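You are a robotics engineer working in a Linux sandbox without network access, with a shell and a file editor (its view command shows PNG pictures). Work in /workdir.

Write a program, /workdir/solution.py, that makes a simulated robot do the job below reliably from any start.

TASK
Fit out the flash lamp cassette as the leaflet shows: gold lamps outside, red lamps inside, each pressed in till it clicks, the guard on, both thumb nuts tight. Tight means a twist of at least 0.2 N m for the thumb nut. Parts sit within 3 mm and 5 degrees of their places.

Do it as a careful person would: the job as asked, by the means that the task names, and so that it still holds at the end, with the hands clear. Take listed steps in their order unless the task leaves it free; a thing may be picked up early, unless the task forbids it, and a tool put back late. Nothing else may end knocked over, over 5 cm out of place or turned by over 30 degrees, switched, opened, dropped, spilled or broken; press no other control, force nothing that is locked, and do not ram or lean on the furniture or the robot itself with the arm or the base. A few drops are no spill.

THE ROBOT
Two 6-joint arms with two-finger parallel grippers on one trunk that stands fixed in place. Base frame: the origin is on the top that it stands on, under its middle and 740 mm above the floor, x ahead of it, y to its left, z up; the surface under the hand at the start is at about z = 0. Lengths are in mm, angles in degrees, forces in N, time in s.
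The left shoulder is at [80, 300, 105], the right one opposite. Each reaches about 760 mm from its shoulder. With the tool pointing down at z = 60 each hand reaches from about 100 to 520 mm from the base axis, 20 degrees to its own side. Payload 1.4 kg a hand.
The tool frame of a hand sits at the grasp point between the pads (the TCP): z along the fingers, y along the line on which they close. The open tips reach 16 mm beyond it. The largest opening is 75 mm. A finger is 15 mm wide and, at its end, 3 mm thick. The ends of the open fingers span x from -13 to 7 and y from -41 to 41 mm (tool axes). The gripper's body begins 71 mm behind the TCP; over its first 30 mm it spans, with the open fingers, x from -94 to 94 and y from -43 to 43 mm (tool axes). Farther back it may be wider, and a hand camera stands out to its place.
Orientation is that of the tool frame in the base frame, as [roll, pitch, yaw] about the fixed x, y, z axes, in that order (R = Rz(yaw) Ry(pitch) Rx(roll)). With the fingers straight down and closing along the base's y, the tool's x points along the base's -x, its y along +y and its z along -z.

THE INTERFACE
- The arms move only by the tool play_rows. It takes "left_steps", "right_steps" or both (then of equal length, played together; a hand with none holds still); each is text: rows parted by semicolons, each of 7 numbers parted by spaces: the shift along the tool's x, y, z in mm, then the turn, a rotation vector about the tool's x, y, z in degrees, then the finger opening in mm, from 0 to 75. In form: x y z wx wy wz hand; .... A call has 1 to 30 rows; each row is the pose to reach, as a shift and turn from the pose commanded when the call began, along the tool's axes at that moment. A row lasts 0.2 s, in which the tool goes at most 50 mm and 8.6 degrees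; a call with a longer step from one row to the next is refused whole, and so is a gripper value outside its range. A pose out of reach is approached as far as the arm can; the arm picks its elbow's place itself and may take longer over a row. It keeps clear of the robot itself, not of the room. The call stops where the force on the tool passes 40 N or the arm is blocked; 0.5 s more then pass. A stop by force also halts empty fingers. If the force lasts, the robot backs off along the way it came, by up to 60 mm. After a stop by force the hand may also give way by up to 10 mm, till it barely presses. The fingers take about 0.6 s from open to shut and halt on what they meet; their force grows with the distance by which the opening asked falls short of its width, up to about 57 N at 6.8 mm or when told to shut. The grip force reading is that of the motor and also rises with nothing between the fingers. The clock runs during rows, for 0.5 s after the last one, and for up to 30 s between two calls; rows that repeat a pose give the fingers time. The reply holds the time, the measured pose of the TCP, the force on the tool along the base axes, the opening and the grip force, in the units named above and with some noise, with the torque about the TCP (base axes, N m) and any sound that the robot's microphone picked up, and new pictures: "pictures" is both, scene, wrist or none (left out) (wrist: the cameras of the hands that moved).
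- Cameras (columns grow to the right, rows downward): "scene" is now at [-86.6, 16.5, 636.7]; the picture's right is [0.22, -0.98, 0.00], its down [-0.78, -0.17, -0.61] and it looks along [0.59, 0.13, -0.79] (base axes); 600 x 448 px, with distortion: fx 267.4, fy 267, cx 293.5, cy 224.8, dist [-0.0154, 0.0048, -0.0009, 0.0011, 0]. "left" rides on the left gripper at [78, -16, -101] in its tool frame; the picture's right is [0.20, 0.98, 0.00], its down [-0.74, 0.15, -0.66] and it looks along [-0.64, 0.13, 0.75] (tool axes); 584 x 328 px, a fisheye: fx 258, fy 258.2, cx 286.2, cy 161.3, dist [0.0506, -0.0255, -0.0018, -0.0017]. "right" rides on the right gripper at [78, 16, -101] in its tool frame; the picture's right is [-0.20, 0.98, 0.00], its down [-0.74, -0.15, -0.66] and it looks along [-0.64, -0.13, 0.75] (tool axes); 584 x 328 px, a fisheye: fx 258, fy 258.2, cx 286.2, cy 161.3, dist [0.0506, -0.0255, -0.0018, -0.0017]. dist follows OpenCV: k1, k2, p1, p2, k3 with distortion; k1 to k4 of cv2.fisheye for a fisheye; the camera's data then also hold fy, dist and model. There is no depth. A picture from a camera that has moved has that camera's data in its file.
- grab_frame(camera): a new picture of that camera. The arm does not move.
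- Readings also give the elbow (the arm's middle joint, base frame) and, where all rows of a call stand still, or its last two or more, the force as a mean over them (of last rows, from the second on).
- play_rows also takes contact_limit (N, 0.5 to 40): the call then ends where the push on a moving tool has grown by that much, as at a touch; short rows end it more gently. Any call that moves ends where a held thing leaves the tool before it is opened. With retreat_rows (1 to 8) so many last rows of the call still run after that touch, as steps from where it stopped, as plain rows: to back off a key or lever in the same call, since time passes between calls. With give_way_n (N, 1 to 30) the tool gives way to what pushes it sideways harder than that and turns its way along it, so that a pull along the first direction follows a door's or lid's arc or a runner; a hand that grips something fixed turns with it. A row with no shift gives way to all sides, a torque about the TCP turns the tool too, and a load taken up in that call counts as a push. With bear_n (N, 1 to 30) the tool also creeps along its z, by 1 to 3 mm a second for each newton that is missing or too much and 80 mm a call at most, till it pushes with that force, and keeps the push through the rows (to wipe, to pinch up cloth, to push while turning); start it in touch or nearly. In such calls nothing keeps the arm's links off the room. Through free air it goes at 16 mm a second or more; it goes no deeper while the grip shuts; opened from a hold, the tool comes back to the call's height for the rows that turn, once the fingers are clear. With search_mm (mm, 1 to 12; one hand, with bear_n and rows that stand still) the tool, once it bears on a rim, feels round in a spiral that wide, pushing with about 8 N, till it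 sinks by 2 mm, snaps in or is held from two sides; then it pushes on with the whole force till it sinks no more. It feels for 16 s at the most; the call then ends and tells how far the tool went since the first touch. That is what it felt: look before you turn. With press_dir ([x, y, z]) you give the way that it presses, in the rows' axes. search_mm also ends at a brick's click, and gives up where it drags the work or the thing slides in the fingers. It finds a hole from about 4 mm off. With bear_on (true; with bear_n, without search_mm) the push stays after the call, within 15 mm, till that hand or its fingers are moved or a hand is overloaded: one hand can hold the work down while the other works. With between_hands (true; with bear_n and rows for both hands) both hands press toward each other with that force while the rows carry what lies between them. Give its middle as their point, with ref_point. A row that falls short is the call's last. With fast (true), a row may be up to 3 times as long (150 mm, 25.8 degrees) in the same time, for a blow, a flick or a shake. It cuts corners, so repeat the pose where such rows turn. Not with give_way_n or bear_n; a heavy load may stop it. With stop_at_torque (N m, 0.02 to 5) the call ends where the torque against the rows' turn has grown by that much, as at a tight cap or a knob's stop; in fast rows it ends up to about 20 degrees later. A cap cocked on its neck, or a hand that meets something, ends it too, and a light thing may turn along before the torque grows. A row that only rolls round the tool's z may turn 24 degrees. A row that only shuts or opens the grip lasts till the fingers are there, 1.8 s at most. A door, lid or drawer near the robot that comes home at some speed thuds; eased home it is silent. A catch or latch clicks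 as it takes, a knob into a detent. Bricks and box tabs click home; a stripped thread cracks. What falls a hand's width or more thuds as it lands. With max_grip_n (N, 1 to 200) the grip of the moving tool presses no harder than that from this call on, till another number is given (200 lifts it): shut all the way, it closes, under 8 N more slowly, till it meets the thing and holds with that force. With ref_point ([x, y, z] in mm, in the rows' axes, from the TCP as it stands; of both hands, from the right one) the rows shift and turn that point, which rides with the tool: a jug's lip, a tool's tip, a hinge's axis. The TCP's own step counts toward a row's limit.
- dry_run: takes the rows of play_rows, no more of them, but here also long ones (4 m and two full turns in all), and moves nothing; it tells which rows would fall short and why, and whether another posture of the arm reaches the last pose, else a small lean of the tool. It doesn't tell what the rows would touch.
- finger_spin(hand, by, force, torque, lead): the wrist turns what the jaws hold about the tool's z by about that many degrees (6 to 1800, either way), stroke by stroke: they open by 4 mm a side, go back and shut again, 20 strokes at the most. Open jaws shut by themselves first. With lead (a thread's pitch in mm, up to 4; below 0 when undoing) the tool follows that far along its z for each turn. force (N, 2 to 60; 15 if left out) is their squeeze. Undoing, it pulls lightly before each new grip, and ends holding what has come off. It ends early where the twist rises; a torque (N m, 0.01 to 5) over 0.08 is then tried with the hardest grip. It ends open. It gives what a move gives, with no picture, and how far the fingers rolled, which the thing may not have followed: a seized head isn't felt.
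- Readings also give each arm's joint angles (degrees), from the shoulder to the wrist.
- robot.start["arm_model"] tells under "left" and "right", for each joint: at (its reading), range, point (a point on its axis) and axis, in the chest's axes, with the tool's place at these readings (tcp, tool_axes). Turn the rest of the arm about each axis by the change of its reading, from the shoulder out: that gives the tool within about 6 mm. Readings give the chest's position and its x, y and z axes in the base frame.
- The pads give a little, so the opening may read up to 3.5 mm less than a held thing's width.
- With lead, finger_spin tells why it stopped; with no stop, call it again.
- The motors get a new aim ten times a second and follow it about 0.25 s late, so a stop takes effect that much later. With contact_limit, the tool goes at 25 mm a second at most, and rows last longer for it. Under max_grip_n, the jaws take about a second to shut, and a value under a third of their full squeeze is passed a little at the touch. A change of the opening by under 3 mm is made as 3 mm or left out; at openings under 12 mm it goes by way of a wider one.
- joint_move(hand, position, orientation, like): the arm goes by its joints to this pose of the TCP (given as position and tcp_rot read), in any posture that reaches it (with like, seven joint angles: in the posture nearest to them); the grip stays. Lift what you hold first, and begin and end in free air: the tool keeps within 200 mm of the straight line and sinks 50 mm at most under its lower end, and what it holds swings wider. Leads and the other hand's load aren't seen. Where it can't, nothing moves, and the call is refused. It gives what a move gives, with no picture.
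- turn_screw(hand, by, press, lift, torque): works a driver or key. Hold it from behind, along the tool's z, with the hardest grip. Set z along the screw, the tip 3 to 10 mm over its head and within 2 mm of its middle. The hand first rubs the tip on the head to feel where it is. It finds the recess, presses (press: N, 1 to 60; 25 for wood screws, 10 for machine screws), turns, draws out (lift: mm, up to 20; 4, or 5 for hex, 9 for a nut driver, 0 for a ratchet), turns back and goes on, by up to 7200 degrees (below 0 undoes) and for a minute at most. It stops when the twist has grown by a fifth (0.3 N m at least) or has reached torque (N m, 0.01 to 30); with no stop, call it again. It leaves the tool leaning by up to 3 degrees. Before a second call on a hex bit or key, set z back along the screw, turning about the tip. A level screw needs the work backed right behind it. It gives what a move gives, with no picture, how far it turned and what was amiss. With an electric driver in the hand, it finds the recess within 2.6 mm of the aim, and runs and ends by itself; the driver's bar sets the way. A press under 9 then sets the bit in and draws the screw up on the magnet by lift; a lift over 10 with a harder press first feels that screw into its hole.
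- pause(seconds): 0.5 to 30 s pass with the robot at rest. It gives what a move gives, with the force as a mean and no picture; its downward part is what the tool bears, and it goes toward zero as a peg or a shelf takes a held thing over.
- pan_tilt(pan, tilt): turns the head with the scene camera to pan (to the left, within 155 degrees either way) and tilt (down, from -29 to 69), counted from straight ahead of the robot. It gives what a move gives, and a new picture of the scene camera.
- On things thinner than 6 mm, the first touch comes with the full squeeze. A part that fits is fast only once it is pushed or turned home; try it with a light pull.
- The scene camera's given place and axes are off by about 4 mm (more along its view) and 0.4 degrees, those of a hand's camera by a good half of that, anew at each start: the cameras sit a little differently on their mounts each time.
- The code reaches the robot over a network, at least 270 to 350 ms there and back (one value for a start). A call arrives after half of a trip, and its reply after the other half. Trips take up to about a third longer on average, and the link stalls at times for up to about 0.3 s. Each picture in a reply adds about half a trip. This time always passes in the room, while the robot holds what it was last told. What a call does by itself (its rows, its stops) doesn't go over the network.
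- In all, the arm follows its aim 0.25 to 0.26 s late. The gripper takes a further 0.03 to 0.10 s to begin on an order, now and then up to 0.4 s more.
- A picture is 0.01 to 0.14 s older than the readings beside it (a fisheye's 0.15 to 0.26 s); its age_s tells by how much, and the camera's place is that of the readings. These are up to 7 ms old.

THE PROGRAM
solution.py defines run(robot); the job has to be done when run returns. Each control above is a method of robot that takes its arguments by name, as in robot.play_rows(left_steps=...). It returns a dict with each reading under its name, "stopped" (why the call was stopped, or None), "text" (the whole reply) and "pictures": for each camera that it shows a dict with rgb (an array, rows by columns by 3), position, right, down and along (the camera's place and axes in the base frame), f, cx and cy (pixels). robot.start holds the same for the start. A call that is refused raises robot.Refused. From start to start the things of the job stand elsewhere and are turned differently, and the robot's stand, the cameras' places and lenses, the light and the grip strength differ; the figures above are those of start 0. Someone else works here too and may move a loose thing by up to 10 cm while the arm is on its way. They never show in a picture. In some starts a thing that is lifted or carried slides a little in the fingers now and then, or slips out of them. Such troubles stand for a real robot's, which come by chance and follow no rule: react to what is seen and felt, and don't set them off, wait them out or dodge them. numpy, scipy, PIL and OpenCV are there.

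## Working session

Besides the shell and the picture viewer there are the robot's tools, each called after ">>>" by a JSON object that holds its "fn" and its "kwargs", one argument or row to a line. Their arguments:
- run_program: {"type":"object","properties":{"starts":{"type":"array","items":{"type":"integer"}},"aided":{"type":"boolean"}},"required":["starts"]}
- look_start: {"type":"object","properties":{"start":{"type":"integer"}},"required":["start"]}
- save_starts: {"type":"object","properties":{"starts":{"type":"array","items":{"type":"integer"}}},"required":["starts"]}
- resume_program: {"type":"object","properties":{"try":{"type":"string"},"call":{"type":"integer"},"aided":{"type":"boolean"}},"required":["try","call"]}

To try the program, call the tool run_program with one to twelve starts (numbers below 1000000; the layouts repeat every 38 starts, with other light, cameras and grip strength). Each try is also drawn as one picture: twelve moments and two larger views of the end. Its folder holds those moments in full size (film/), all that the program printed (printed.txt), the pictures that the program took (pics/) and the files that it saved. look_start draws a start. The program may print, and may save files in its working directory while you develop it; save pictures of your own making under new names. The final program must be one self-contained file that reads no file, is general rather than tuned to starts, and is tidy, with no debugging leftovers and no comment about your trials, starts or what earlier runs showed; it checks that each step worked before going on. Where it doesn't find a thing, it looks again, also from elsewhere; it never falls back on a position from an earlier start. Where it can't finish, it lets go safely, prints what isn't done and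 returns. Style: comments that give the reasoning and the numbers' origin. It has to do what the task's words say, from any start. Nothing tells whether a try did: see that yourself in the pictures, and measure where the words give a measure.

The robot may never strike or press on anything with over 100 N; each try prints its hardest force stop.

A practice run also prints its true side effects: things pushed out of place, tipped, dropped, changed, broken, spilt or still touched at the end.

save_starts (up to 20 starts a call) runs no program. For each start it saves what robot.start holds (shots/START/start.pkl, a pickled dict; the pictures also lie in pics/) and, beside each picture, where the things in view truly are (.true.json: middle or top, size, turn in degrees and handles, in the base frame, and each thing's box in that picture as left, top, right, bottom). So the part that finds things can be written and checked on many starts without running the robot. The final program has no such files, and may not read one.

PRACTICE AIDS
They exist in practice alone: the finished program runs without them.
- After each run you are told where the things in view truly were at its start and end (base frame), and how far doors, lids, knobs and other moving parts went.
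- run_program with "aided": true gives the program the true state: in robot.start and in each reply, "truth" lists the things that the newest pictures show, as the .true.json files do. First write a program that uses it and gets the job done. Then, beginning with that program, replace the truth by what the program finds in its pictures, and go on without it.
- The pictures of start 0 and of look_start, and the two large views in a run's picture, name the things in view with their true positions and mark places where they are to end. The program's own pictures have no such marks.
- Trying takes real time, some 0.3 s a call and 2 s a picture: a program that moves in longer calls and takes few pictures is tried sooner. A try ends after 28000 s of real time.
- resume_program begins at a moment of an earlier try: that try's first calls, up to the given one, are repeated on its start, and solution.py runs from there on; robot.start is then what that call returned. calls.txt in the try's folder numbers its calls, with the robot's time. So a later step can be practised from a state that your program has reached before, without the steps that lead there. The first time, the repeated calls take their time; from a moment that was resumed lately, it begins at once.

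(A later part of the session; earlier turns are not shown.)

```bash
cd /workdir && cat dev/kin.py dev/kin2.py dev/arm0.py dev/e3.py
```

```text
import numpy as np
from scipy.spatial.transform import Rotation as Rot

def rotv(v):
    return Rot.from_rotvec(np.radians(v)).as_matrix()
def vrot(R):
    return np.degrees(Rot.from_matrix(R).as_rotvec())
def pose(R, p):
    T=np.eye(4); T[:3,:3]=R; T[:3,3]=p; return T
def inv(T):
    return pose(T[:3,:3].T, -T[:3,:3].T@T[:3,3])
J=[0,1,3,4,5,6]
class Model:
    def __init__(s, start, side):
        m=start['arm_model'][side]
        c=np.array(start['chest position'],float)
        s.at=np.array(m['at'])[J]; s.range=np.array(m['range'])[J]
        s.point=np.array(m['point'])[J]+c
        s.axis=np.array(m['axis'])[J]; s.axis/=np.linalg.norm(s.axis,axis=1)[:,None]
        R=Rot.from_matrix(np.array(m['tool_axes']).T).as_matrix()
        s.T0=pose(R,np.array(m['tcp'])+c)
    def fk(s,q,full=False):
        T=np.eye(4); P=[];A=[]
        for i in range(6):
            P.append(T[:3,:3]@s.point[i]+T[:3,3]); A.append(T[:3,:3]@s.axis[i])
            R=rotv(s.axis[i]*(q[i]-s.at[i]))
            T=T@pose(R,s.point[i]-R@s.point[i])
        T=T@s.T0
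        return (T,np.array(P),np.array(A)) if full else T
    def ik(s,T,q0=None,n=40):
        q=np.array(s.at if q0 is None else q0,float)
        for _ in range(n):
            F,P,A=s.fk(q,True)
            e=np.r_[T[:3,3]-F[:3,3], 200*np.radians(vrot(T[:3,:3]@F[:3,:3].T))]
            if np.abs(e).max()<0.02: break
            Jm=np.vstack([np.cross(A,F[:3,3]-P).T,200*A.T])
            dq=np.degrees(np.linalg.solve(Jm.T@Jm+25*np.eye(6),Jm.T@e))
            dq*=min(1,25/np.abs(dq).max())
            q=np.clip(q+dq,s.range[:,0],s.range[:,1])
        return q,np.linalg.norm(e)
def down(yaw,tilt=0,az=0):
    """fingers down; camera looks along yaw; tips tilted by tilt toward azimuth az"""
    R=rotv([0,0,yaw])@np.diag([-1.,1,-1])
    a=np.radians(az)
    return rotv(tilt*np.array([np.sin(a),-np.cos(a),0]))@R
class Kin:
    def __init__(s,start,side):
        s.m=m=Model(start,side); s.lim=m.range
        T,P,A=m.fk([0,0,90,0,90,0],True)
        s.base=P[0,:2]; s.sh=np.array([P[1,0]-P[0,0],P[1,2]]); s.up=P[2,2]-P[1,2]
        f=(P[3]-P[2])[[0,2]]; s.fore=np.linalg.norm(f); s.bend=np.degrees(np.arctan2(f[1],f[0]))
        s.link=P[4,0]-P[3,0]; s.off=T[:3,:3].T@(T[:3,3]-[P[4,0],P[4,1],P[3,2]])
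        s.sg=np.sign([A[0,2],A[4,2],A[5,0]])
    def ik(s,T):
        T=np.asarray(T); R=T[...,:3,:3]; W=T[...,:3,3]-R@s.off
        dx,dy=W[...,0]-s.base[0],W[...,1]-s.base[1]; a=np.arctan2(dy,dx); r=np.hypot(dx,dy)
        er=np.stack([np.cos(a),np.sin(a),0*a],-1); et=np.stack([-np.sin(a),np.cos(a),0*a],-1); z=R[...,2]
        side=np.arcsin(np.clip((z*et).sum(-1),-1,1)); dip=np.arctan2(-z[...,2],(z*er).sum(-1))
        u=r-s.link*np.cos(dip)-s.sh[0]; v=W[...,2]+s.link*np.sin(dip)-s.sh[1]; d=np.hypot(u,v)
        with np.errstate(invalid='ignore'):
            q2=np.pi/2-np.arctan2(v,u)-np.arccos((s.up**2+d*d-s.fore**2)/(2*s.up*d))
            q3=np.pi-np.arccos((s.up**2+s.fore**2-d*d)/(2*s.up*s.fore))+np.radians(s.bend)
        q4=dip-(q2+q3-np.pi/2)
        upv=er*np.sin(dip)[...,None]; upv[...,2]+=np.cos(dip)
        roll=np.arctan2(-(R[...,1]*upv).sum(-1)*-1,-(R[...,0]*upv).sum(-1))
        q=np.degrees(np.stack([a*s.sg[0],q2,q3,q4,side*s.sg[1],roll*s.sg[2]],-1)); q[...,4]+=90
        return q
    def margin(s,q):
        return np.nan_to_num(np.minimum(q-s.lim[:,0],s.lim[:,1]-q).min(-1),nan=-99)
import pickle, cv2
np.set_printoptions(precision=1,suppress=True,linewidth=200)
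LOG=[]
class Arm:
    def __init__(s,robot,side):
        s.r=robot; s.side=side; s.m=Model(robot.start,side)
        s.take(robot.start)
        s.cmd=s.T.copy()
    def take(s,r):
        s.last=r
        s.T=pose(Rot.from_euler('xyz',r[s.side+'_tcp_rot'],degrees=True).as_matrix(),r[s.side+'_position'])
        s.q=np.array(r[s.side+'_joint angles'])[J]
        s.F=np.array(r[s.side+'_force']); s.width=r[s.side+'_gripper_width']
    def rows(s,Ts,g):
        out=[]
        for T in Ts:
            D=inv(s.cmd)@T
            out.append(' '.join('%.2f'%v for v in [*D[:3,3],*vrot(D[:3,:3]),g]))
        return '; '.join(out)
    def go(s,T,g=75,step=40,hold=0,show=False,**kw):
        D=T[:3,3]-s.cmd[:3,3]; w=vrot(s.cmd[:3,:3].T@T[:3,:3])
        n=int(max(1,np.ceil(np.linalg.norm(D)/step),np.ceil(np.linalg.norm(w)/8)))
        Ts=[pose(s.cmd[:3,:3]@rotv(w*k/n),s.cmd[:3,3]+D*k/n) for k in range(1,n+1)]+[T]*hold
        while Ts:
            part,Ts=Ts[:30],Ts[30:]
            r=s.r.play_rows(**{s.side+'_steps':s.rows(part,g)},**kw)
            s.cmd=part[-1]; s.take(r)
            if r['stopped']: print('STOP',r['stopped']); s.cmd=s.T.copy(); break
        if show: print(r['text'])
        print(s.side,'t',r['time'],'cmd',T[:3,3],'err',s.T[:3,3]-T[:3,3],vrot(s.T[:3,:3]@T[:3,:3].T),'F',s.F,'q',s.q,'w',s.width)
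        return r
    def snap(s,name,cam=None):
        cam=cam or s.side
        r=s.r.grab_frame(camera=cam)
        LOG.append((name,r['pictures'][cam],{k:v for k,v in s.last.items() if k!='pictures'}))
        return r
def save():
    pickle.dump(LOG,open('log.pkl','wb'))
def run(robot):
    A=Arm(robot,'left'); K=Kin(robot.start,'left'); out=[]
    def play(Ts,tag,g=20,**kw):
        r=robot.play_rows(left_steps=A.rows(Ts,g),**kw); A.cmd=Ts[-1]; A.take(r)
        out.append((tag,A.cmd.copy(),A.T.copy(),K.ik(A.cmd),K.ik(A.T),A.F,r['time'])); return r
    def lin(T,n): 
        D=T[:3,3]-A.cmd[:3,3]; w=vrot(A.cmd[:3,:3].T@T[:3,:3])
        return [pose(A.cmd[:3,:3]@rotv(w*k/n),A.cmd[:3,3]+D*k/n) for k in range(1,n+1)]
    T0=pose(down(0),[440,250,60])
    play(lin(T0,6)+[T0]*3,'go')
    r=robot.joint_move(hand='left',position=[440,250,60],orientation=[180,0,180]); A.take(r); A.cmd=T0
    q0=K.ik(T0); F0=T0@inv(K.m.fk(q0))
    fk=lambda q:F0@K.m.fk(q)
    for v in list(np.arange(0,1.21,.15))+list(np.arange(1.05,-1.21,-.15))+list(np.arange(-1.05,0.01,.15)):
        play([fk(q0+v*np.array([1,1,-1,1,1,1]))]*3,'ramp')
    rng=np.random.default_rng(0)
    for amp,n,rep in ((0.9,28,1),(0.6,12,1),(0,12,1)):
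        for k in range(5):
            play([fk(q0+rng.uniform(-2,2,6))]*3,'away'); play([T0]*3,'back')
            play([fk(q0+amp*(1-i/n)*(-1)**i*np.array([1,1,-1,1,1,1])) for i in range(n) for _ in range(rep)]+[T0]*2,f'dith{amp},{n},{rep}')
    for k in range(8):
        play([fk(q0+rng.uniform(-2,2,6))]*3,'away'); play([T0]*3,'servo0')
        for i in range(5):
            e=q0-K.ik(A.T); play([fk(K.ik(A.cmd)+e*.7)]*3,'servo')
    pickle.dump(out,open('log.pkl','wb'))
```

```bash
cd /workdir && cat > dev/t14.py <<'E'
import pickle,numpy as np
np.set_printoptions(precision=2,suppress=True,linewidth=220)
exec(open('dev/kin.py').read())
L=pickle.load(open('runs/006_start2/log.pkl','rb'))
T0=L[0][1]; q0=L[0][3]
print(q0)
for tag,C,M,qc,qm,F,t in L:
    if tag in('away',):continue
    print('%-14s'%tag,'%6.1f'%t,'cmd',qc-q0,'meas',qm-q0,'dp',M[:3,3]-T0[:3,3],'F',F)
E
python3 dev/t14.py
```

```text
[ 6.7  36.06 71.84 72.11 90.    6.7 ]
go                2.5 cmd [0. 0. 0. 0. 0. 0.] meas [-0.18 -0.25  0.18 -0.07 -0.29 -0.28] dp [-0.3  0.6  0.9] F [-2.5  0.6 -0.3]
ramp              4.9 cmd [ 0.  0.  0. -0.  0. -0.] meas [-0.16 -0.25  0.18 -0.06 -0.29 -0.26] dp [-0.3  0.5  0.9] F [-3.   0.  -0.9]
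ramp              6.3 cmd [ 0.15  0.15 -0.15  0.15  0.15  0.15] meas [-0.   -0.23  0.15 -0.03 -0.09 -0.1 ] dp [-0.4 -0.1  0.9] F [-2.4  0.6 -0.1]
ramp              7.7 cmd [ 0.3  0.3 -0.3  0.3  0.3  0.3] meas [ 0.12  0.15 -0.38  0.33 -0.01  0.02] dp [ 0.1 -0.9  0.7] F [ 2.6 -0.1  0.9]
ramp              9.2 cmd [ 0.45  0.45 -0.45  0.45  0.45  0.45] meas [ 0.4   0.12 -0.36  0.36  0.19  0.2 ] dp [-0.3 -2.3  0.8] F [0.  0.3 0.5]
ramp             10.6 cmd [ 0.6  0.6 -0.6  0.6  0.6  0.6] meas [ 0.4   0.17 -0.4   0.35  0.19  0.2 ] dp [-0.1 -2.3  0.6] F [-0.6  0.1  0.2]
ramp             12.0 cmd [ 0.75  0.75 -0.75  0.75  0.75  0.75] meas [ 0.51  0.51 -0.58  0.7   0.23  0.21] dp [-1.1 -2.8 -0.6] F [-2.1  0.6 -0.7]
ramp             13.4 cmd [ 0.9  0.9 -0.9  0.9  0.9  0.9] meas [ 0.87  0.84 -1.12  1.    0.91  0.97] dp [-0.3 -3.9 -0.6] F [-2.4  1.  -1.4]
ramp             14.8 cmd [ 1.05  1.05 -1.05  1.05  1.05  1.05] meas [ 1.01  0.88 -1.18  1.03  0.91  1.01] dp [-0.3 -4.9 -0.6] F [0.1 0.3 0. ]
ramp             16.2 cmd [ 1.2  1.2 -1.2  1.2  1.2  1.2] meas [ 1.12  0.86 -1.04  0.9   0.91  1.02] dp [-0.5 -5.6 -1.1] F [ 0.1 -0.3  0.7]
ramp             17.6 cmd [ 1.05  1.05 -1.05  1.05  1.05  1.05] meas [ 1.04  0.84 -1.05  0.93  0.91  1.04] dp [-0.5 -5.1 -0.9] F [-1.4  0.  -0.2]
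ramp             19.1 cmd [ 0.9  0.9 -0.9  0.9  0.9  0.9] meas [ 1.    0.83 -1.01  0.91  0.91  1.  ] dp [-0.5 -4.8 -1. ] F [-0.5  1.2  0.2]
ramp             20.4 cmd [ 0.75  0.75 -0.75  0.75  0.75  0.75] meas [ 0.81  0.93 -0.99  0.87  0.8   0.91] dp [-0.4 -3.8 -1.7] F [-0.3  0.2  1.4]
ramp             21.9 cmd [ 0.6  0.6 -0.6  0.6  0.6  0.6] meas [ 0.81  0.93 -0.97  0.85  0.8   0.91] dp [-0.4 -3.8 -1.8] F [ 0.3  0.  -0.3]
ramp             23.3 cmd [ 0.45  0.45 -0.45  0.45  0.45  0.45] meas [ 0.59  0.86 -0.87  0.88  0.49  0.69] dp [-0.8 -3.  -1.7] F [0.7 0.  0.3]
ramp             24.7 cmd [ 0.3  0.3 -0.3  0.3  0.3  0.3] meas [ 0.43  0.38 -0.19  0.37  0.43  0.53] dp [-1.2 -1.9 -1.5] F [ 1.2 -0.6  0. ]
ramp             26.1 cmd [ 0.15  0.15 -0.15  0.15  0.15  0.15] meas [ 0.33  0.31 -0.02  0.17  0.45  0.53] dp [-1.  -1.2 -1.8] F [ 1.3 -1.2 -0.1]
ramp             27.5 cmd [ 0.  0.  0. -0.  0. -0.] meas [ 0.33  0.36 -0.15  0.35  0.43  0.53] dp [-1.2 -1.2 -1.5] F [ 0.1 -0.2 -0.8]
ramp             28.9 cmd [-0.15 -0.15  0.15 -0.15 -0.15 -0.15] meas [ 0.05  0.05  0.25 -0.09  0.08  0.25] dp [-0.8 -0.2 -1.3] F [ 2.2 -0.1  0.7]
ramp             30.3 cmd [-0.3 -0.3  0.3 -0.3 -0.3 -0.3] meas [-0.1   0.05  0.28 -0.11  0.08  0.2 ] dp [-0.7  0.8 -1.4] F [-0.3 -0.3  0.1]
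ramp             31.7 cmd [-0.45 -0.45  0.45 -0.45 -0.45 -0.45] meas [-0.29 -0.18  0.54 -0.39 -0.3  -0.39] dp [-0.5  1.4 -1.1] F [ 0.3 -0.1 -0.4]
ramp             33.1 cmd [-0.6 -0.6  0.6 -0.6 -0.6 -0.6] meas [-0.57 -0.45  0.85 -0.76 -0.47 -0.57] dp [ 0.   2.9 -0.8] F [1.1 0.4 0.2]
ramp             34.5 cmd [-0.75 -0.75  0.75 -0.75 -0.75 -0.75] meas [-0.58 -0.42  0.82 -0.74 -0.47 -0.58] dp [ 0.1  3.  -0.8] F [ 1.2 -1.2  0.6]
ramp             35.9 cmd [-0.9 -0.9  0.9 -0.9 -0.9 -0.9] meas [-0.8  -0.74  1.04 -0.97 -0.53 -0.7 ] dp [0.4 4.3 0.2] F [1.9 0.2 0. ]
ramp             37.4 cmd [-1.05 -1.05  1.05 -1.05 -1.05 -1.05] meas [-0.95 -0.68  0.97 -0.85 -0.55 -0.85] dp [0.3 5.4 0.2] F [ 1.6 -0.6  0. ]
ramp             38.8 cmd [-1.2 -1.2  1.2 -1.2 -1.2 -1.2] meas [-1.14 -1.27  1.79 -1.52 -1.   -0.94] dp [-0.1  5.5  0.5] F [ 1.6  0.  -0.1]
ramp             40.2 cmd [-1.05 -1.05  1.05 -1.05 -1.05 -1.05] meas [-1.09 -1.31  1.56 -1.16 -1.01 -0.99] dp [-0.6  5.2  1.8] F [-0.6  0.8 -0.4]
ramp             41.6 cmd [-0.9 -0.9  0.9 -0.9 -0.9 -0.9] meas [-1.   -1.33  1.43 -1.11 -1.   -0.9 ] dp [-0.3  4.5  2.5] F [-3.   0.8 -1. ]
ramp             43.0 cmd [-0.75 -0.75  0.75 -0.75 -0.75 -0.75] meas [-0.98 -1.33  1.43 -1.1  -1.   -0.88] dp [-0.3  4.4  2.5] F [-1.8 -0.1 -0.1]
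ramp             44.4 cmd [-0.6 -0.6  0.6 -0.6 -0.6 -0.6] meas [-0.75 -1.23  1.28 -1.03 -0.7  -0.75] dp [-0.1  3.6  2.4] F [-1.5  0.4 -1. ]
ramp             45.8 cmd [-0.45 -0.45  0.45 -0.45 -0.45 -0.45] meas [-0.6  -0.65  0.49 -0.4  -0.54 -0.6 ] dp [0.3 2.9 2.1] F [-2.2  0.4 -0.7]
ramp             47.2 cmd [-0.3 -0.3  0.3 -0.3 -0.3 -0.3] meas [-0.45 -0.72  0.72 -0.66 -0.53 -0.45] dp [0.3 1.8 1.5] F [ 0.5  0.4 -0.1]
ramp             48.7 cmd [-0.15 -0.15  0.15 -0.15 -0.15 -0.15] meas [-0.37 -0.78  0.75 -0.63 -0.53 -0.37] dp [0.  1.2 1.8] F [ 0.3  0.  -0.2]
ramp             50.1 cmd [ 0.  0.  0. -0.  0. -0.] meas [-0.14 -0.28  0.08 -0.02 -0.18 -0.14] dp [0.  0.5 1.5] F [ 3.2 -0.1  0.2]
back             52.9 cmd [0. 0. 0. 0. 0. 0.] meas [ 0.19 -0.47  0.42 -0.45  0.06  0.19] dp [ 0.2 -1.3  1.1] F [-6.9  0.3 -1.2]
dith0.9,28,1     59.7 cmd [0. 0. 0. 0. 0. 0.] meas [-0.06 -0.08  0.23 -0.14  0.   -0.06] dp [-0.3  0.5 -0.4] F [-0.9  0.8  0. ]
back             62.5 cmd [0. 0. 0. 0. 0. 0.] meas [ 0.09  0.42 -0.23  0.34  0.24 -0.31] dp [-0.7  0.4 -1.6] F [ 2.2 -1.1  0.1]
dith0.9,28,1     69.3 cmd [0. 0. 0. 0. 0. 0.] meas [ 0.04  0.02  0.09 -0.02 -0.01  0.04] dp [-0.4 -0.3 -0.5] F [-1.2  0.  -0.9]
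back             72.2 cmd [0. 0. 0. 0. 0. 0.] meas [ 0.02 -0.42  0.34 -0.12  0.02  0.02] dp [-0.7  0.   1.3] F [-2.7  0.1 -0.4]
dith0.9,28,1     79.0 cmd [0. 0. 0. 0. 0. 0.] meas [ 0.01 -0.21  0.26 -0.15  0.01  0.01] dp [-0.4  0.   0.3] F [-1.   0.1  0.1]
back             81.8 cmd [0. 0. 0. 0. 0. 0.] meas [-0.15 -0.08 -0.33  0.11  0.04  0.05] dp [1.2 0.9 1.8] F [-1.4 -0.6 -0.7]
dith0.9,28,1     88.6 cmd [0. 0. 0. 0. 0. 0.] meas [ 0.05 -0.03  0.11  0.02 -0.01  0.15] dp [-0.6 -0.4 -0.2] F [-1.   0.3  0. ]
back             91.4 cmd [0. 0. 0. 0. 0. 0.] meas [ 0.07  0.04 -0.19  0.27  0.19  0.27] dp [-0.3 -0.1  0.6] F [-4.4  0.2 -1.3]
dith0.9,28,1     98.2 cmd [0. 0. 0. 0. 0. 0.] meas [-0.04  0.09  0.07  0.03 -0.12  0.06] dp [-0.5 -0.1 -0.8] F [ 0.2 -0.1  0.4]
back            101.1 cmd [0. 0. 0. 0. 0. 0.] meas [ 0.09 -0.15  0.04  0.02  0.11 -0.11] dp [-0.2 -0.2  0.8] F [-2.   0.2  0. ]
dith0.6,12,1    104.7 cmd [0. 0. 0. 0. 0. 0.] meas [ 0.04  0.05  0.05 -0.   -0.01  0.04] dp [-0.3 -0.3 -0.5] F [-1.  -0.3  0.9]
back            107.5 cmd [0. 0. 0. 0. 0. 0.] meas [-0.09  0.58  0.01  0.1  -0.18 -0.19] dp [-0.9  0.3 -3.6] F [-0.4 -0.4 -0.6]
dith0.6,12,1    111.1 cmd [0. 0. 0. 0. 0. 0.] meas [ 0.03 -0.14 -0.02  0.07  0.11  0.03] dp [-0.1  0.1  1. ] F [-2.5  0.2 -1. ]
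back            114.0 cmd [0. 0. 0. 0. 0. 0.] meas [-0.07 -0.08 -0.25  0.3  -0.3   0.03] dp [-0.1 -0.4  1.7] F [-1.3 -0.9 -1. ]
dith0.6,12,1    117.6 cmd [0. 0. 0. 0. 0. 0.] meas [-0.   -0.21  0.3  -0.18  0.11  0.1 ] dp [-0.4  0.3  0.1] F [-2.2  0.1  0. ]
back            120.4 cmd [0. 0. 0. 0. 0. 0.] meas [-0.33  0.43  0.07  0.1  -0.07 -0.13] dp [-0.8  2.2 -2.9] F [-0.1  1.1 -0.7]
dith0.6,12,1    124.0 cmd [0. 0. 0. 0. 0. 0.] meas [-0.04 -0.02  0.01 -0.01 -0.2  -0.14] dp [ 0.  -0.2  0.1] F [ 1.6 -0.4  0.4]
back            126.9 cmd [0. 0. 0. 0. 0. 0.] meas [-0.19 -0.31 -0.06  0.05 -0.06 -0.09] dp [0.4 1.1 2.2] F [ 0.3 -0.4  0.5]
dith0.6,12,1    130.5 cmd [0. 0. 0. 0. 0. 0.] meas [ 0.04  0.03  0.15 -0.08 -0.01 -0.06] dp [-0.4 -0.2 -0.8] F [-0.5  0.3 -0.1]
back            133.3 cmd [0. 0. 0. 0. 0. 0.] meas [-0.11 -0.47 -0.22  0.15 -0.24  0.09] dp [ 0.7 -0.1  3.9] F [-0.2  0.1  0.3]
dith0,12,1      136.9 cmd [0. 0. 0. 0. 0. 0.] meas [-0.11 -0.47 -0.2   0.13 -0.24  0.09] dp [ 0.7 -0.1  3.8] F [-0.3  0.5  1. ]
back            139.7 cmd [0. 0. 0. 0. 0. 0.] meas [-0.06  0.43  0.07 -0.18  0.06  0.24] dp [ 0.2  0.4 -3.1] F [2.7 0.6 0.9]
dith0,12,1      143.3 cmd [0. 0. 0. 0. 0. 0.] meas [-0.05  0.43  0.04 -0.16  0.06  0.25] dp [ 0.2  0.3 -3. ] F [ 1.1 -0.6 -0.1]
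back            146.2 cmd [0. 0. 0. 0. 0. 0.] meas [-0.07  0.49  0.03 -0.11  0.05  0.13] dp [ 0.   0.5 -3.3] F [ 2.7 -0.8  0.5]
dith0,12,1      149.8 cmd [0. 0. 0. 0. 0. 0.] meas [-0.02  0.42  0.12 -0.13  0.05  0.18] dp [-0.3  0.2 -3.2] F [ 1.3  0.8 -0.3]
back            152.6 cmd [0. 0. 0. 0. 0. 0.] meas [ 0.18  0.08  0.36 -0.02  0.05  0.18] dp [-1.7 -1.  -1.8] F [-0.1  0.7 -1.1]
dith0,12,1      156.2 cmd [0. 0. 0. 0. 0. 0.] meas [ 0.18  0.1   0.31 -0.01  0.05  0.18] dp [-1.6 -1.  -1.8] F [-1.1  0.2 -0.8]
back            159.1 cmd [0. 0. 0. 0. 0. 0.] meas [-0.08  0.14  0.14 -0.2  -0.21  0.12] dp [ 0.1 -0.2 -1.5] F [ 6.4 -0.7  1.9]
dith0,12,1      162.7 cmd [0. 0. 0. 0. 0. 0.] meas [-0.08  0.17  0.14 -0.14 -0.22  0.12] dp [-0.2 -0.2 -1.7] F [1.3 0.4 0.4]
servo0          165.5 cmd [0. 0. 0. 0. 0. 0.] meas [ 0.23  0.29  0.14 -0.08  0.36  0.13] dp [-0.6 -0.5 -2.4] F [ 2.4 -1.2  1.1]
servo           166.9 cmd [-0.16 -0.2  -0.1   0.06 -0.25 -0.09] meas [-0.08  0.11  0.14 -0.17 -0.21 -0.08] dp [ 0.   0.  -1.3] F [ 0.9 -0.9 -0.3]
servo           168.3 cmd [-0.1  -0.27 -0.2   0.17 -0.11 -0.03] meas [ 0.04  0.01  0.07 -0.1  -0.1  -0.06] dp [ 0.  -0.5 -0.4] F [ 1.7 -0.3  0.2]
servo           169.7 cmd [-0.13 -0.28 -0.25  0.24 -0.04  0.01] meas [-0.03  0.11 -0.06  0.04 -0.11 -0.03] dp [ 0.  -0.1 -0.4] F [ 1.4  0.3 -0.1]
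servo           171.1 cmd [-0.11 -0.36 -0.2   0.21  0.04  0.03] meas [ 0.01  0.03 -0.09  0.15 -0.11 -0.09] dp [-0.3 -0.3  0.3] F [ 0.1 -0.2 -1.1]
servo           172.6 cmd [-0.12 -0.37 -0.14  0.1   0.12  0.09] meas [ 0.02 -0.08  0.05  0.03 -0.1  -0.08] dp [-0.3 -0.3  0.4] F [ 0.3  0.4 -1.2]
servo0          175.4 cmd [0. 0. 0. 0. 0. 0.] meas [-0.03  0.25  0.07  0.06 -0.15 -0.03] dp [-0.8 -0.1 -1.8] F [-1.3  0.4 -0.5]
servo           176.8 cmd [ 0.02 -0.18 -0.05 -0.04  0.1   0.02] meas [-0.03  0.24 -0.03  0.08 -0.13  0.07] dp [-0.4 -0.2 -1.3] F [ 0.5 -0.3  0.3]
servo           178.2 cmd [ 0.04 -0.34 -0.03 -0.1   0.2  -0.03] meas [-0.1   0.18 -0.38  0.29 -0.11  0.  ] dp [0.4 0.3 0.5] F [-0.5 -0.2 -0.3]
servo           179.6 cmd [ 0.11 -0.47  0.24 -0.31  0.27 -0.03] meas [-0.06  0.04  0.01 -0.16 -0.09 -0.06] dp [ 0.6  0.1 -0.4] F [2.5 0.6 0.6]
servo           181.0 cmd [ 0.15 -0.49  0.23 -0.19  0.34  0.01] meas [-0.05 -0.08  0.07 -0.2  -0.08 -0.05] dp [0.6 0.1 0.1] F [ 1.4 -0.3  0.5]
servo           182.4 cmd [ 0.19 -0.44  0.18 -0.05  0.39  0.05] meas [-0.05 -0.08  0.07 -0.2  -0.08 -0.05] dp [0.6 0.1 0.1] F [ 2.4  0.9 -0.7]
servo0          185.2 cmd [0. 0. 0. 0. 0. 0.] meas [ 0.24  0.77 -0.4   0.23  0.03  0.24] dp [ 0.  -1.7 -3.3] F [ 2.2 -0.8 -0.9]
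servo           186.7 cmd [-0.17 -0.54  0.28 -0.16 -0.02 -0.17] meas [-0.04 -0.15  0.18 -0.14 -0.09  0.06] dp [-0.1  0.   0.2] F [-0.3 -0.9 -0.9]
servo           188.1 cmd [-0.14 -0.44  0.15 -0.06  0.04 -0.21] meas [-0.04 -0.23  0.3  -0.27 -0.08  0.06] dp [0.  0.  0.2] F [-0.7  0.2 -1.6]
servo           189.5 cmd [-0.11 -0.27 -0.06  0.13  0.1  -0.25] meas [-0.04 -0.24  0.28 -0.25 -0.08  0.06] dp [0.  0.  0.3] F [ 0.2  0.4 -0.9]
servo           190.9 cmd [-0.08 -0.11 -0.25  0.31  0.15 -0.29] meas [-0.06 -0.23 -0.24  0.26 -0.08 -0.36] dp [0.2 0.4 2.5] F [-0.1 -0.3  0.2]
servo           192.3 cmd [-0.04  0.05 -0.08  0.13  0.2  -0.04] meas [ 0.05 -0.04 -0.33  0.39  0.2   0.05] dp [-0.1  0.2  1.7] F [-2.1  0.1 -0.8]
servo0          195.1 cmd [0. 0. 0. 0. 0. 0.] meas [-0.1   0.46 -0.01 -0.42  0.2  -0.  ] dp [ 1.6  1.1 -3.2] F [ 2.9 -0.2  1.1]
servo           196.5 cmd [ 0.07 -0.32  0.01  0.3  -0.14  0.  ] meas [-0.09  0.11 -0.19  0.27 -0.12  0.01] dp [-0.3  0.3  0.2] F [1.2 0.3 0. ]
servo           197.9 cmd [ 0.14 -0.4   0.14  0.11 -0.05 -0.  ] meas [-0.09  0.09 -0.13  0.23 -0.12  0.01] dp [-0.4  0.3  0.1] F [ 1.   0.2 -0.1]
servo           199.3 cmd [ 0.2  -0.46  0.23 -0.05  0.03 -0.01] meas [ 0.08  0.07  0.04  0.09 -0.02  0.08] dp [-0.7 -0.6 -0.5] F [3.  0.3 0.5]
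servo           200.8 cmd [ 0.15 -0.51  0.2  -0.11  0.05 -0.06] meas [ 0.06  0.01 -0.05  0.14 -0.01  0.06] dp [-0.4 -0.4  0.2] F [ 0.4  0.8 -1.2]
servo           202.2 cmd [ 0.11 -0.52  0.24 -0.21  0.06 -0.1 ] meas [ 0.05  0.04 -0.09  0.15 -0.01  0.05] dp [-0.3 -0.4  0.2] F [-0.9  0.  -0.4]
servo0          205.0 cmd [0. 0. 0. 0. 0. 0.] meas [ 0.03  0.03  0.26 -0.21 -0.11 -0.07] dp [-0.4 -0.4 -1.3] F [-1.4 -0.9 -0.3]
servo           206.4 cmd [-0.02 -0.02 -0.18  0.14  0.08  0.05] meas [ 0.01  0.03 -0.23  0.08 -0.09 -0.09] dp [ 0.6 -0.3  0.7] F [-2.   0.2 -1.3]
servo           207.8 cmd [-0.02 -0.04 -0.02  0.08  0.14  0.12] meas [-0.06  0.07 -0.29  0.11 -0.09 -0.06] dp [0.8 0.1 0.7] F [ 0.4 -0.1  0.4]
servo           209.2 cmd [ 0.02 -0.09  0.18  0.01  0.2   0.16] meas [ 0.08  0.1  -0.02  0.06  0.29 -0.01] dp [-0.2  0.3 -0.5] F [1.1 0.2 0.8]
servo           210.6 cmd [-0.04 -0.16  0.19 -0.03  0.    0.17] meas [ 0.02  0.04  0.21 -0.04 -0.02  0.12] dp [-0.8 -0.2 -1. ] F [-1.  -0.1  0.1]
servo           212.0 cmd [-0.05 -0.18  0.05 -0.    0.02  0.09] meas [ 0.03  0.   -0.03  0.03  0.    0.13] dp [ 0.  -0.3  0.1] F [-1.5  0.5 -0.7]
servo0          214.8 cmd [0. 0. 0. 0. 0. 0.] meas [ 0.06 -0.01  0.15 -0.26 -0.09 -0.04] dp [ 0.3 -0.7 -0.7] F [-0.7  0.4 -0.1]
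servo           216.2 cmd [-0.05  0.01 -0.11  0.18  0.06  0.02] meas [-0.01 -0.03  0.16 -0.25 -0.09 -0.01] dp [ 0.3 -0.2 -0.6] F [ 1.1 -0.1  0.9]
servo           217.7 cmd [-0.04  0.02 -0.22  0.35  0.12  0.03] meas [-0.02 -0.05  0.22 -0.18 -0.1  -0.02] dp [-0.2 -0.1 -0.6] F [-0.2  0.   0.6]
servo           219.1 cmd [-0.02  0.06 -0.37  0.48  0.19  0.05] meas [-0.    0.03 -0.26  0.45  0.18 -0.  ] dp [-0.7  0.6  1.1] F [-2.   0.3 -0.1]
servo           220.5 cmd [-0.02  0.04 -0.19  0.16  0.07  0.05] meas [ 0.01  0.06 -0.39  0.34  0.1   0.01] dp [0.3 0.2 1.3] F [ 0.8 -0.4  0. ]
servo           221.9 cmd [-0.03 -0.    0.08 -0.08  0.    0.04] meas [ 0.07  0.1  -0.43  0.24  0.11  0.07] dp [ 0.8 -0.3  1.1] F [-0.2 -0.6  0.5]
servo0          224.7 cmd [0. 0. 0. 0. 0. 0.] meas [ 0.14 -0.16 -0.26 -0.08  0.06  0.04] dp [ 1.5 -1.   1.9] F [-2.   0.4  0.8]
servo           226.1 cmd [-0.1   0.11  0.18  0.05 -0.04 -0.03] meas [ 0.04 -0.2   0.51 -0.3   0.1   0.04] dp [-0.9  0.1 -0.8] F [-0.6  0.1  0.1]
servo           227.5 cmd [-0.13  0.25 -0.17  0.26 -0.11 -0.06] meas [ 0.07 -0.01 -0.03  0.05  0.1   0.07] dp [-0.1 -0.2  0.2] F [-2.1  0.  -1.1]
servo           228.9 cmd [-0.17  0.26 -0.15  0.22 -0.18 -0.1 ] meas [ 0.07 -0.01 -0.03  0.05  0.1   0.07] dp [-0.1 -0.2  0.2] F [-2.  -0.4  0.3]
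servo           230.4 cmd [-0.22  0.27 -0.13  0.19 -0.25 -0.15] meas [ 0.07 -0.01 -0.03  0.05  0.1   0.07] dp [-0.1 -0.2  0.2] F [-2.8  0.1  0.6]
servo           231.8 cmd [-0.27  0.28 -0.11  0.15 -0.32 -0.2 ] meas [-0.19 -0.06  0.07 -0.06 -0.4  -0.19] dp [0.  0.3 0.1] F [-1.5  0.6  0.2]
servo0          234.6 cmd [0. 0. 0. 0. 0. 0.] meas [ 0.19  0.25 -0.2  -0.01  0.3   0.1 ] dp [ 0.7 -0.6 -0.9] F [ 1.9 -0.3  1.4]
servo           236.0 cmd [-0.14 -0.18  0.14  0.01 -0.21 -0.07] meas [ 0.07  0.04  0.18 -0.12 -0.01  0.07] dp [-0.4 -0.5 -1. ] F [ 0.8 -1.3 -0.9]
servo           237.4 cmd [-0.18 -0.2   0.02  0.09 -0.2  -0.11] meas [-0.05 -0.07  0.27 -0.1  -0.01 -0.05] dp [-0.7  0.4 -0.6] F [ 0.5 -1.   0. ]
servo           238.8 cmd [-0.15 -0.16 -0.17  0.16 -0.19 -0.08] meas [-0.05 -0.07  0.27 -0.1  -0.01 -0.05] dp [-0.7  0.4 -0.6] F [-0.8 -0.7 -0.1]
servo           240.2 cmd [-0.12 -0.11 -0.36  0.23 -0.18 -0.05] meas [-0.01 -0.01 -0.58  0.28 -0.06 -0.01] dp [ 1.4 -0.3  2.4] F [-0.6  0.1  0.3]
servo           241.7 cmd [-0.11 -0.1   0.05  0.04 -0.14 -0.04] meas [-0.03 -0.04  0.04 -0.11  0.01 -0.03] dp [0.3 0.2 0. ] F [ 1.2  0.6 -0.1]
```

```bash
cd /workdir
python3 - <<'E'
import json
d=json.load(open('shots/2/pics/000_scene.true.json'))
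print(json.dumps(d)[:3500])
E
cat dump.py; cat dev/vis0.py dev/edge0.py dev/cas0.py dev/t9.py dev/mont.py
```

```text
{"time_s": 0.0, "things": [{"name": "lamp cassette", "centre": [421.0, 67.0, 27.0], "size": [270.0, 208.0, 54.0], "yaw": -90.0, "tilt": 0, "foot_top_z": [0.0, 54.0], "box": [264, 142, 386, 231]}, {"name": "lamp guard", "centre": [300.0, 484.0, 10.0], "size": [270.0, 196.0, 20.0], "yaw": -74.0, "tilt": 0, "foot_top_z": [0.0, 20.0], "box": [95, 162, 216, 224]}, {"name": "quartz lamp", "centre": [337.0, -203.0, 9.0], "size": [216.0, 16.0, 18.0], "yaw": -89.0, "tilt": 0, "foot_top_z": [0.0, 18.0], "box": [385, 222, 483, 250]}, {"name": "quartz lamp", "centre": [189.0, -125.0, 9.0], "size": [216.0, 16.0, 18.0], "yaw": 91.0, "tilt": 0, "foot_top_z": [0.0, 18.0], "box": [342, 270, 449, 304]}, {"name": "quartz lamp", "centre": [391.0, -221.0, 9.0], "size": [216.0, 16.0, 18.0], "yaw": -87.0, "tilt": 0, "foot_top_z": [0.0, 18.0], "box": [394, 207, 490, 231]}, {"name": "quartz lamp", "centre": [558.0, -302.0, 9.0], "size": [216.0, 16.0, 18.0], "yaw": 112.0, "tilt": 0, "foot_top_z": [0.0, 18.0], "box": [431, 168, 514, 183]}, {"name": "quartz lamp", "centre": [472.0, -220.0, 9.0], "size": [216.0, 16.0, 18.0], "yaw": 94.0, "tilt": 0, "foot_top_z": [0.0, 18.0], "box": [397, 183, 487, 204]}, {"name": "thumb nut", "centre": [253.0, 172.0, 9.0], "size": [27.0, 27.0, 18.0], "yaw": 168.0, "tilt": 0, "foot_top_z": [0.0, 18.0], "box": [262, 225, 274, 236]}, {"name": "thumb nut", "centre": [307.0, 264.0, 9.0], "size": [27.0, 27.0, 18.0], "yaw": -12.0, "tilt": 0, "foot_top_z": [0.0, 18.0], "box": [234, 198, 244, 209]}, {"name": "leaflet", "centre": [703.0, 189.0, 133.0], "size": [420.0, 193.0, 265.0], "yaw": -92.0, "tilt": 0, "foot_top_z": [0.0, 265.0], "box": [236, 1, 400, 147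]}, {"name": "terminal block", "centre": [718.0, -450.0, 12.0], "size": [52.0, 36.0, 16.0], "yaw": 91.0, "tilt": 0, "foot_top_z": [4.0, 20.0]}, {"name": "parts bin", "centre": [719.0, -460.0, 38.0], "size": [105.0, 182.0, 76.0], "yaw": -86.0, "tilt": 0, "foot_top_z": [0.0, 76.0], "box": [500, 103, 570, 170]}]}
import json,pickle,glob
for s in range(38):
    t={}
    for c in ['scene','left','right']:
        for th in json.load(open(f'shots/{s}/pics/000_{c}.true.json'))['things']:
            t[(th['name'],tuple(th['centre']))]=th
    d=pickle.load(open(f'shots/{s}/start.pkl','rb'))
    print('==',s,d['head pan, tilt'],d['left_position'],d['right_position'],d['pictures']['scene']['position'],d['pictures']['scene']['f'],d['pictures']['left']['f'])
    by={}
    for (n,c),th in t.items():
        by.setdefault(n,[]).append(th)
    for n in sorted(by):
        if n=='terminal block': continue
        print('   ',n,by[n][0]['size'],' '.join(f"({th['centre'][0]:.0f},{th['centre'][1]:.0f},{th['centre'][2]:.0f}|{th['yaw']:.0f})" for th in by[n]))
import numpy as np, cv2
from kin import *
class Cam:
    def __init__(s,p):
        s.rgb=p['rgb']; s.f=np.array([p['f'],p.get('fy',p['f'])]); s.c=np.array([p['cx'],p['cy']])
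        s.k=np.array(p['dist']); s.fish=p['model']=='fisheye'
        R=Rot.from_matrix(np.array([p['right'],p['down'],p['along']]).T).as_matrix()
        s.T=pose(R,p['position'])
    def proj(s,P):
        x,y,z=P[...,0],P[...,1],P[...,2]; k=s.k
        if s.fish:
            r=np.hypot(x,y)+1e-9; t=np.arctan2(r,z); t2=t*t
            g=t*(1+t2*(k[0]+t2*(k[1]+t2*(k[2]+t2*k[3]))))/r
            return np.stack([x*g,y*g],-1)*s.f+s.c
        x=x/z;y=y/z;r2=x*x+y*y; g=1+r2*(k[0]+r2*(k[1]+r2*k[4]))
        return np.stack([x*g+2*k[2]*x*y+k[3]*(r2+2*x*x),y*g+k[2]*(r2+2*y*y)+2*k[3]*x*y],-1)*s.f+s.c
    def ray(s,uv):
        m=(np.asarray(uv,float)-s.c)/s.f; k=s.k
        if s.fish:
            d=np.linalg.norm(m,axis=-1)+1e-9; t=d.copy()
            for _ in range(8):
                t2=t*t; t=d/(1+t2*(k[0]+t2*(k[1]+t2*(k[2]+t2*k[3]))))
            return np.concatenate([m*(np.sin(t)/d)[...,None],np.cos(t)[...,None]],-1)
        v=cv2.undistortPoints(m.reshape(-1,1,2),np.eye(3),k).reshape(m.shape)
        v=np.concatenate([v,np.ones_like(v[...,:1])],-1)
        return v/np.linalg.norm(v,axis=-1,keepdims=True)
def app(T,P): return P@T[:3,:3].T+T[:3,3]
def step(d): return pose(rotv(d[3:]),d[:3])
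from vis0 import *
from scipy.ndimage import map_coordinates
def feats(rgb):
    a=cv2.GaussianBlur(rgb.astype(np.float32),(0,0),0.6); R,G,B=a[...,0],a[...,1],a[...,2]; S=R+G+B+20
    return dict(blue=np.clip(((B-R)/S-0.1)/0.17,0,1),brass=np.clip(((R-B)/S-0.1)/0.25,0,1))
def hits(o,D,lo,hi):
    with np.errstate(divide='ignore',invalid='ignore'):
        a=(lo[None]-o)/D[:,None]; b=(hi[None]-o)/D[:,None]
    t0=np.minimum(a,b).max(2); t1=np.maximum(a,b).min(2)
    return np.where((t1>t0)&(t0>0),t0,np.inf)
def samples(boxes,o,sp=4,frac=None):
    """boxes: list (lo,hi,r,kind). returns box index, axis, signs, t"""
    out=[]
    for bi,(lo,hi,r,kind) in enumerate(boxes):
        if kind is None: continue
        lo=np.array(lo,float)+r;hi=np.array(hi,float)-r
        for ax in range(3):
            a,b=(ax+1)%3,(ax+2)%3
            Ln=hi[ax]-lo[ax]
            if Ln<3: continue
            n=max(1,int(Ln/sp))
            for sa in (0,1):
                for sb in (0,1):
                    fa=(o[a]>hi[a]) if sa else (o[a]<lo[a]); fb=(o[b]>hi[b]) if sb else (o[b]<lo[b])
                    if fa==fb: continue
                    for k in range(n): out.append((bi,ax,sa,sb,(k+.5)/n))
    return np.array(out)
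def place(boxes,S,o):
    lo=np.array([b[0] for b in boxes],float);hi=np.array([b[1] for b in boxes],float);r=np.array([b[2] for b in boxes],float)
    bi,ax,sa,sb=S[:,:4].astype(int).T; n=np.arange(len(S))
    F=np.zeros((len(S),3)); F[n,ax]=S[:,4]; F[n,(ax+1)%3]=sa; F[n,(ax+2)%3]=sb
    P=(lo+r[:,None])[bi]*(1-F)+(hi-r[:,None])[bi]*F
    E=np.eye(3)[ax]; N=np.cross(E,o-P); N/=np.linalg.norm(N,axis=1)[:,None]
    out=(2*F-1)*(1-E); N*=np.sign((N*out).sum(1))[:,None]
    return P+N*r[bi,None],E,N
def visible(boxes,S,o):
    P,E,N=place(boxes,S,o)
    lo=np.array([b[0] for b in boxes],float);hi=np.array([b[1] for b in boxes],float)
    kinds=np.array([str(b[3]) for b in boxes]); bi=S[:,0].astype(int)
    ok=np.ones(len(S),bool)
    for off in (-0.8,1.2):
        D=P+N*off-o; t=hits(o,D,lo,hi); t[np.arange(len(S)),bi]=np.inf
        ok&=t.min(1)>0.995
        if off>0: ok&=~(np.isfinite(t.min(1))&(kinds[t.argmin(1)]==kinds[bi]))
    return ok
def measure(cam,F,uv,nrm,kind,rng):
    ts=np.arange(-rng-2,rng+2.01,0.5)
    X=uv[:,None]+nrm[:,None]*ts[None,:,None]
    prof=np.zeros(X.shape[:2])
    for k in set(kind):
        m=kind==k; prof[m]=map_coordinates(F[k],[X[m,:,1],X[m,:,0]],order=1,mode='nearest')
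    g=prof[:,:-6]-prof[:,6:]; tc=ts[3:-3]
    j=(g-0.15*np.abs(tc)/rng).argmax(1); n=np.arange(len(uv)); st=g[n,j]; t=tc[j]
    # sub-pixel: half way between the colours on both sides
    t2=np.arange(-2,2.01,0.5)
    for _ in range(2):
        X=uv[:,None]+nrm[:,None]*(t[:,None]+t2)[...,None]
        col=np.stack([map_coordinates(cam.rgb[...,c].astype(np.float32),[X[...,1],X[...,0]],order=1,mode='nearest') for c in range(3)],-1)
        d=col[:,0]-col[:,-1]; w=((col-col[:,-1:])*d[:,None]).sum(2)/((d*d).sum(1)[:,None]+1e-6)
        t=t+np.clip(np.trapezoid(np.clip(w,0,1),t2,axis=1)-2,-1,1)
    X=uv+nrm*t[:,None]; h,w=cam.rgb.shape[:2]
    dark=col[:,-1].max(1)<50
    ok=(st>0.45)&(X[:,0]>3)&(X[:,0]<w-4)&(X[:,1]>3)&(X[:,1]<h-4)&~dark
    return X,ok
from edge0 import *
def model(g=None):
    bi,bo,by,bz,br,pitch,lx0,lx1,ly0,ly1,lz0,lz1=G0 if g is None else g
    B=[]
    def box(x0,x1,y0,y1,z0,z1,r,k): B.append(([min(x0,x1),min(y0,y1),z0],[max(x0,x1),max(y0,y1),z1],r,k))
    for s in (-1,1):
        box(s*bi,s*bo,-by,by,-10,bz,br,'blue')
        for k in range(-2,3):
            for t in (-1,1): box(s*lx0,s*lx1,k*pitch+t*ly0,k*pitch+t*ly1,lz0,lz1,0.2,'brass')
            box(s*109,s*114,k*pitch-11,k*pitch+11,0,26,0,None)
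            box(s*86,s*114,k*pitch-12,k*pitch+12,0,lz0,0,None)
    box(-135,135,-104,104,-20,4,0,None)
    return B
G0=np.array([115,135,104,40.5,2.5,38,90,106,8.7,11.1,15.8,25.2])
def corr(cam,F,M,B,rng):
    o=inv(M)[:3,3]; S=samples(B,o,3); S=S[visible(B,S,o)]
    P,E,N=place(B,S,o); uv=cam.proj(app(M,P)); e=cam.proj(app(M,P+E*.5))-uv; nn=cam.proj(app(M,P+N*.5))-uv
    nrm=np.c_[e[:,1],-e[:,0]]; nrm/=np.linalg.norm(nrm,axis=1)[:,None]; nrm*=np.sign((nrm*nn).sum(1))[:,None]
    kind=np.array([B[int(b)][3] for b in S[:,0]])
    X,ok=measure(cam,F,uv,nrm,kind,rng)
    return S[ok],X[ok],nrm[ok],P[ok]
def coarse(cam,F,M,sig=np.array([5,5,5,3,3,3.])):
    xs,ys=np.meshgrid([-131,-125,-119,119,125,131],np.linspace(-100,100,21)); top=np.c_[xs.ravel(),ys.ravel(),np.full(xs.size,40.)]
    xs,ys=np.meshgrid([-141,141],np.linspace(-100,100,21)); out=np.c_[xs.ravel(),ys.ravel(),np.full(xs.size,42.)]
    xs,ys=np.meshgrid([-131,-125,-119,119,125,131],[-110,110]); out=np.r_[out,np.c_[xs.ravel(),ys.ravel(),np.full(xs.size,42.)]]
    lv=np.array([[s*x,k*38+t*10,22] for s in (-1,1) for x in (94,102) for k in range(-2,3) for t in (-1,1)],float)
    rng=np.random.default_rng(0); mu=np.zeros(6); cov=np.diag(sig**2); P=app(M,np.r_[top,out,lv]); a,b=len(top),len(top)+len(out)
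    for blur in (8,6,4,3,2,1.5,1):
        bl=cv2.GaussianBlur(F['blue'],(0,0),blur); br=cv2.GaussianBlur(F['brass'],(0,0),blur)
        d=rng.multivariate_normal(mu,cov,500); uv=cam.proj(np.einsum('kij,nj->kni',rotv(d[:,3:]),P)+d[:,None,:3])
        h,w=bl.shape; u=np.clip(uv[...,0].round().astype(int),0,w-1); v=np.clip(uv[...,1].round().astype(int),0,h-1); ins=(uv[...,0]>0)&(uv[...,0]<w-1)&(uv[...,1]>0)&(uv[...,1]<h-1)
        sc=((bl[v[:,:a],u[:,:a]]-.4)*ins[:,:a]).sum(1)-((bl[v[:,a:b],u[:,a:b]]-.2)*ins[:,a:b]).sum(1)*1.5+((br[v[:,b:],u[:,b:]]-.15)*ins[:,b:]).sum(1)*1.5-((d/sig)**2).sum(1)*.5
        e=d[np.argsort(-sc)[:40]]; mu=e.mean(0); cov=np.cov(e.T)*1.3+np.diag((sig*.05)**2)
    return step(mu)@M
def refine(cam,F,M,B,M0=None,sig=np.array([6,6,6,4,4,4.])):
    M0=M if M0 is None else M0
    for rng in (6,4,3,2,2):
        S,X,n,P=corr(cam,F,M,B,rng)
        for _ in range(3):
            Q=app(M,P); r=((cam.proj(Q)-X)*n).sum(1)
            Jm=np.array([(((cam.proj(app(step(np.eye(6)[j]*.01),Q))-X)*n).sum(1)-r)/.01 for j in range(6)]).T
            w=1/(1+(r/(rng/4))**2); D=M@inv(M0); d0=np.r_[D[:3,3],vrot(D[:3,:3])]
            H=Jm.T@(Jm*w[:,None]); M=step(-np.linalg.solve(H+np.diag(1/sig**2),Jm.T@(w*r)+d0/sig**2))@M
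    return M,H,(S,X,n,P),r
import sys,pickle
sys.path.insert(0,'dev')
from cas0 import *
exec(open('dev/kin2.py').read())
from scipy.optimize import least_squares
np.set_printoptions(precision=2,suppress=True,linewidth=220)
D=pickle.load(open('v/cal.pkl','rb'))
start=pickle.load(open('shots/0/start.pkl','rb'))
def prep(o):
    side=o['side']; K=KK[side]; r=o['r']
    T=pose(Rot.from_euler('xyz',r[side+'_tcp_rot'],degrees=True).as_matrix(),r[side+'_position']); q=K.ik(T)
    F,P,A=K.m.fk(q,True); o['T']=T;o['q']=q;o['P']=P;o['A']=A
    o['dir']=K.ik(r['cmd'])-q
    # gravity torque, N m
    ms=[((P[1]+P[2])/2,1.4,1),((P[2]+P[3])/2,1.0,2),((P[3]+P[4])/2,.45,3),(P[5],.4,4),((T@[-25,0,-80,1])[:3],.75,5)]
    o['tau']=np.array([sum(np.cross(c-P[j],[0,0,-9.81*m])@A[j] for c,m,k in ms if k>=j)/1000 for j in range(6)])
KK={s:Kin(start,s) for s in ('left','right')}
def camT(o,x,use):
    dq=x[:6].copy()
    if 'sag' in use: dq+=x[12:18]*o['tau']
    if 'lash' in use: dq+=x[18:24]*np.clip(o['dir']/.05,-1,1)
    if 'gsign' in use: dq+=x[24:30]*np.tanh(o['tau']/.1)
    if 'scale' in use: dq+=x[30:36]*np.radians(o['q']-[0,30,70,70,90,0])
    E=np.eye(4)
    if 'flex' in use:
        R=rotv(o['A'][1]*x[42]*o['tau'][1]); b=o['P'][0]*[1,1,0]; E=pose(R,b-R@b)
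    if 'tilt' in use:
        R=rotv(x[39:42]*[1,1,0]); b=o['P'][0]*[1,1,0]; E=pose(R,b-R@b+x[36:39])@E
    if 'base' in use: E=step(x[36:42])
    for j in range(6):
        R=rotv(o['A'][j]*dq[j]); E=E@pose(R,o['P'][j]-R@o['P'][j])
    return E@o['cam'].T@step(x[6:12])
sig=np.r_[[3]*6,[2.5]*3,[.3]*3,[.1,.2,.2,1,1,1],[.3]*6,[.5]*6,[1]*6,[2,2,2,.3,.3,.3],.1]

sig[36:42]=[3,3,3,.5,.5,.5]
use=('sag','lash','base')
def fit(O,use):
        def err(x):
            out=[]
            for o in O:
                C=pose(rotv([0,0,x[-1]]),np.zeros(3)); C=o['r']['C']@C; C[:2,3]+=x[-3:-1]
                E=o['M']@inv(inv(camT(o,x,use))@C); out.append(np.r_[E[:3,3],vrot(E[:3,:3])])
            return np.array(out)
        w=np.ones(len(O))
        def res(x):
            e=err(x); return np.r_[np.concatenate([o['W']@d*ww for o,d,ww in zip(O,e,w)]),x[:-3]/sig,x[-3:]/[.3,.3,.3]]
        x=np.zeros(len(sig)+3)
        for _ in range(7):
            r=res(x); Jm=np.array([(res(x+np.eye(len(x))[j]*1e-3)-r)/1e-3 for j in range(len(x))]).T; x=x-np.linalg.lstsq(Jm,r,rcond=None)[0]
            chi=np.array([((o['W']@d)**2).sum() for o,d in zip(O,err(x))]); w=1/np.sqrt(1+chi/6)
        return x,err(x),chi

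for use in [('sag','lash'),('sag','lash','tilt'),('sag','lash','scale'),('sag','lash','gsign'),('sag','lash','tilt','scale')]:
  print(use)
  for st in D:
    for side in ('left','right'):
        O=[o for o in D[st] if o['side']==side]; O=O[0:10:2]+O[10:]
        for o in O:
            prep(o); o['W']=np.linalg.cholesky(np.linalg.inv(np.linalg.inv(o['H']+1e-3*np.eye(6))*2**2+np.diag([.2,.2,.2,.05,.05,.05])**2)).T
        x,e,chi=fit(O,use); ok=chi<300; e=e[ok]; et=e[:,:3]+np.cross(np.radians(e[:,3:]),[0,0,150.])
        ex={'lash':np.r_[x[13:18],x[18:24]],'gsign':x[24:30],'scale':x[30:36],'tilt':np.r_[x[36:41],x[6:12]]}
        print(st,side[0],ok.sum(),'chi %.0f'%chi[ok].sum(),et.std(0),ex[use[-1]])
import sys,pickle,cv2,numpy as np
def mont(ims,out,cols=3,scale=1,labels=None):
    ims=[cv2.resize(i,None,fx=scale,fy=scale,interpolation=cv2.INTER_CUBIC if scale>1 else cv2.INTER_AREA) if scale!=1 else i.copy() for i in ims]
    h=max(i.shape[0] for i in ims); w=max(i.shape[1] for i in ims)
    ims=[cv2.copyMakeBorder(i,0,h-i.shape[0],0,w-i.shape[1],0) for i in ims]
    if labels:
        for i,l in zip(ims,labels): cv2.putText(i,str(l),(3,h-6),0,0.5,(0,255,255),1)
    cols=min(cols,len(ims))
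    while len(ims)%cols: ims.append(np.zeros_like(ims[0]))
    cv2.imwrite(out,np.vstack([np.hstack(ims[i:i+cols]) for i in range(0,len(ims),cols)]))
if __name__=='__main__':
    L=pickle.load(open(sys.argv[1]+'/log.pkl','rb'))
    idx=eval(sys.argv[2]); cols=int(sys.argv[3]); sc=float(sys.argv[4]) if len(sys.argv)>4 else 1
    mont([L[i][1]['rgb'][:,:,::-1] for i in idx],'v/a.png',cols,sc,[f'{i} {L[i][0]}' for i in idx])
```

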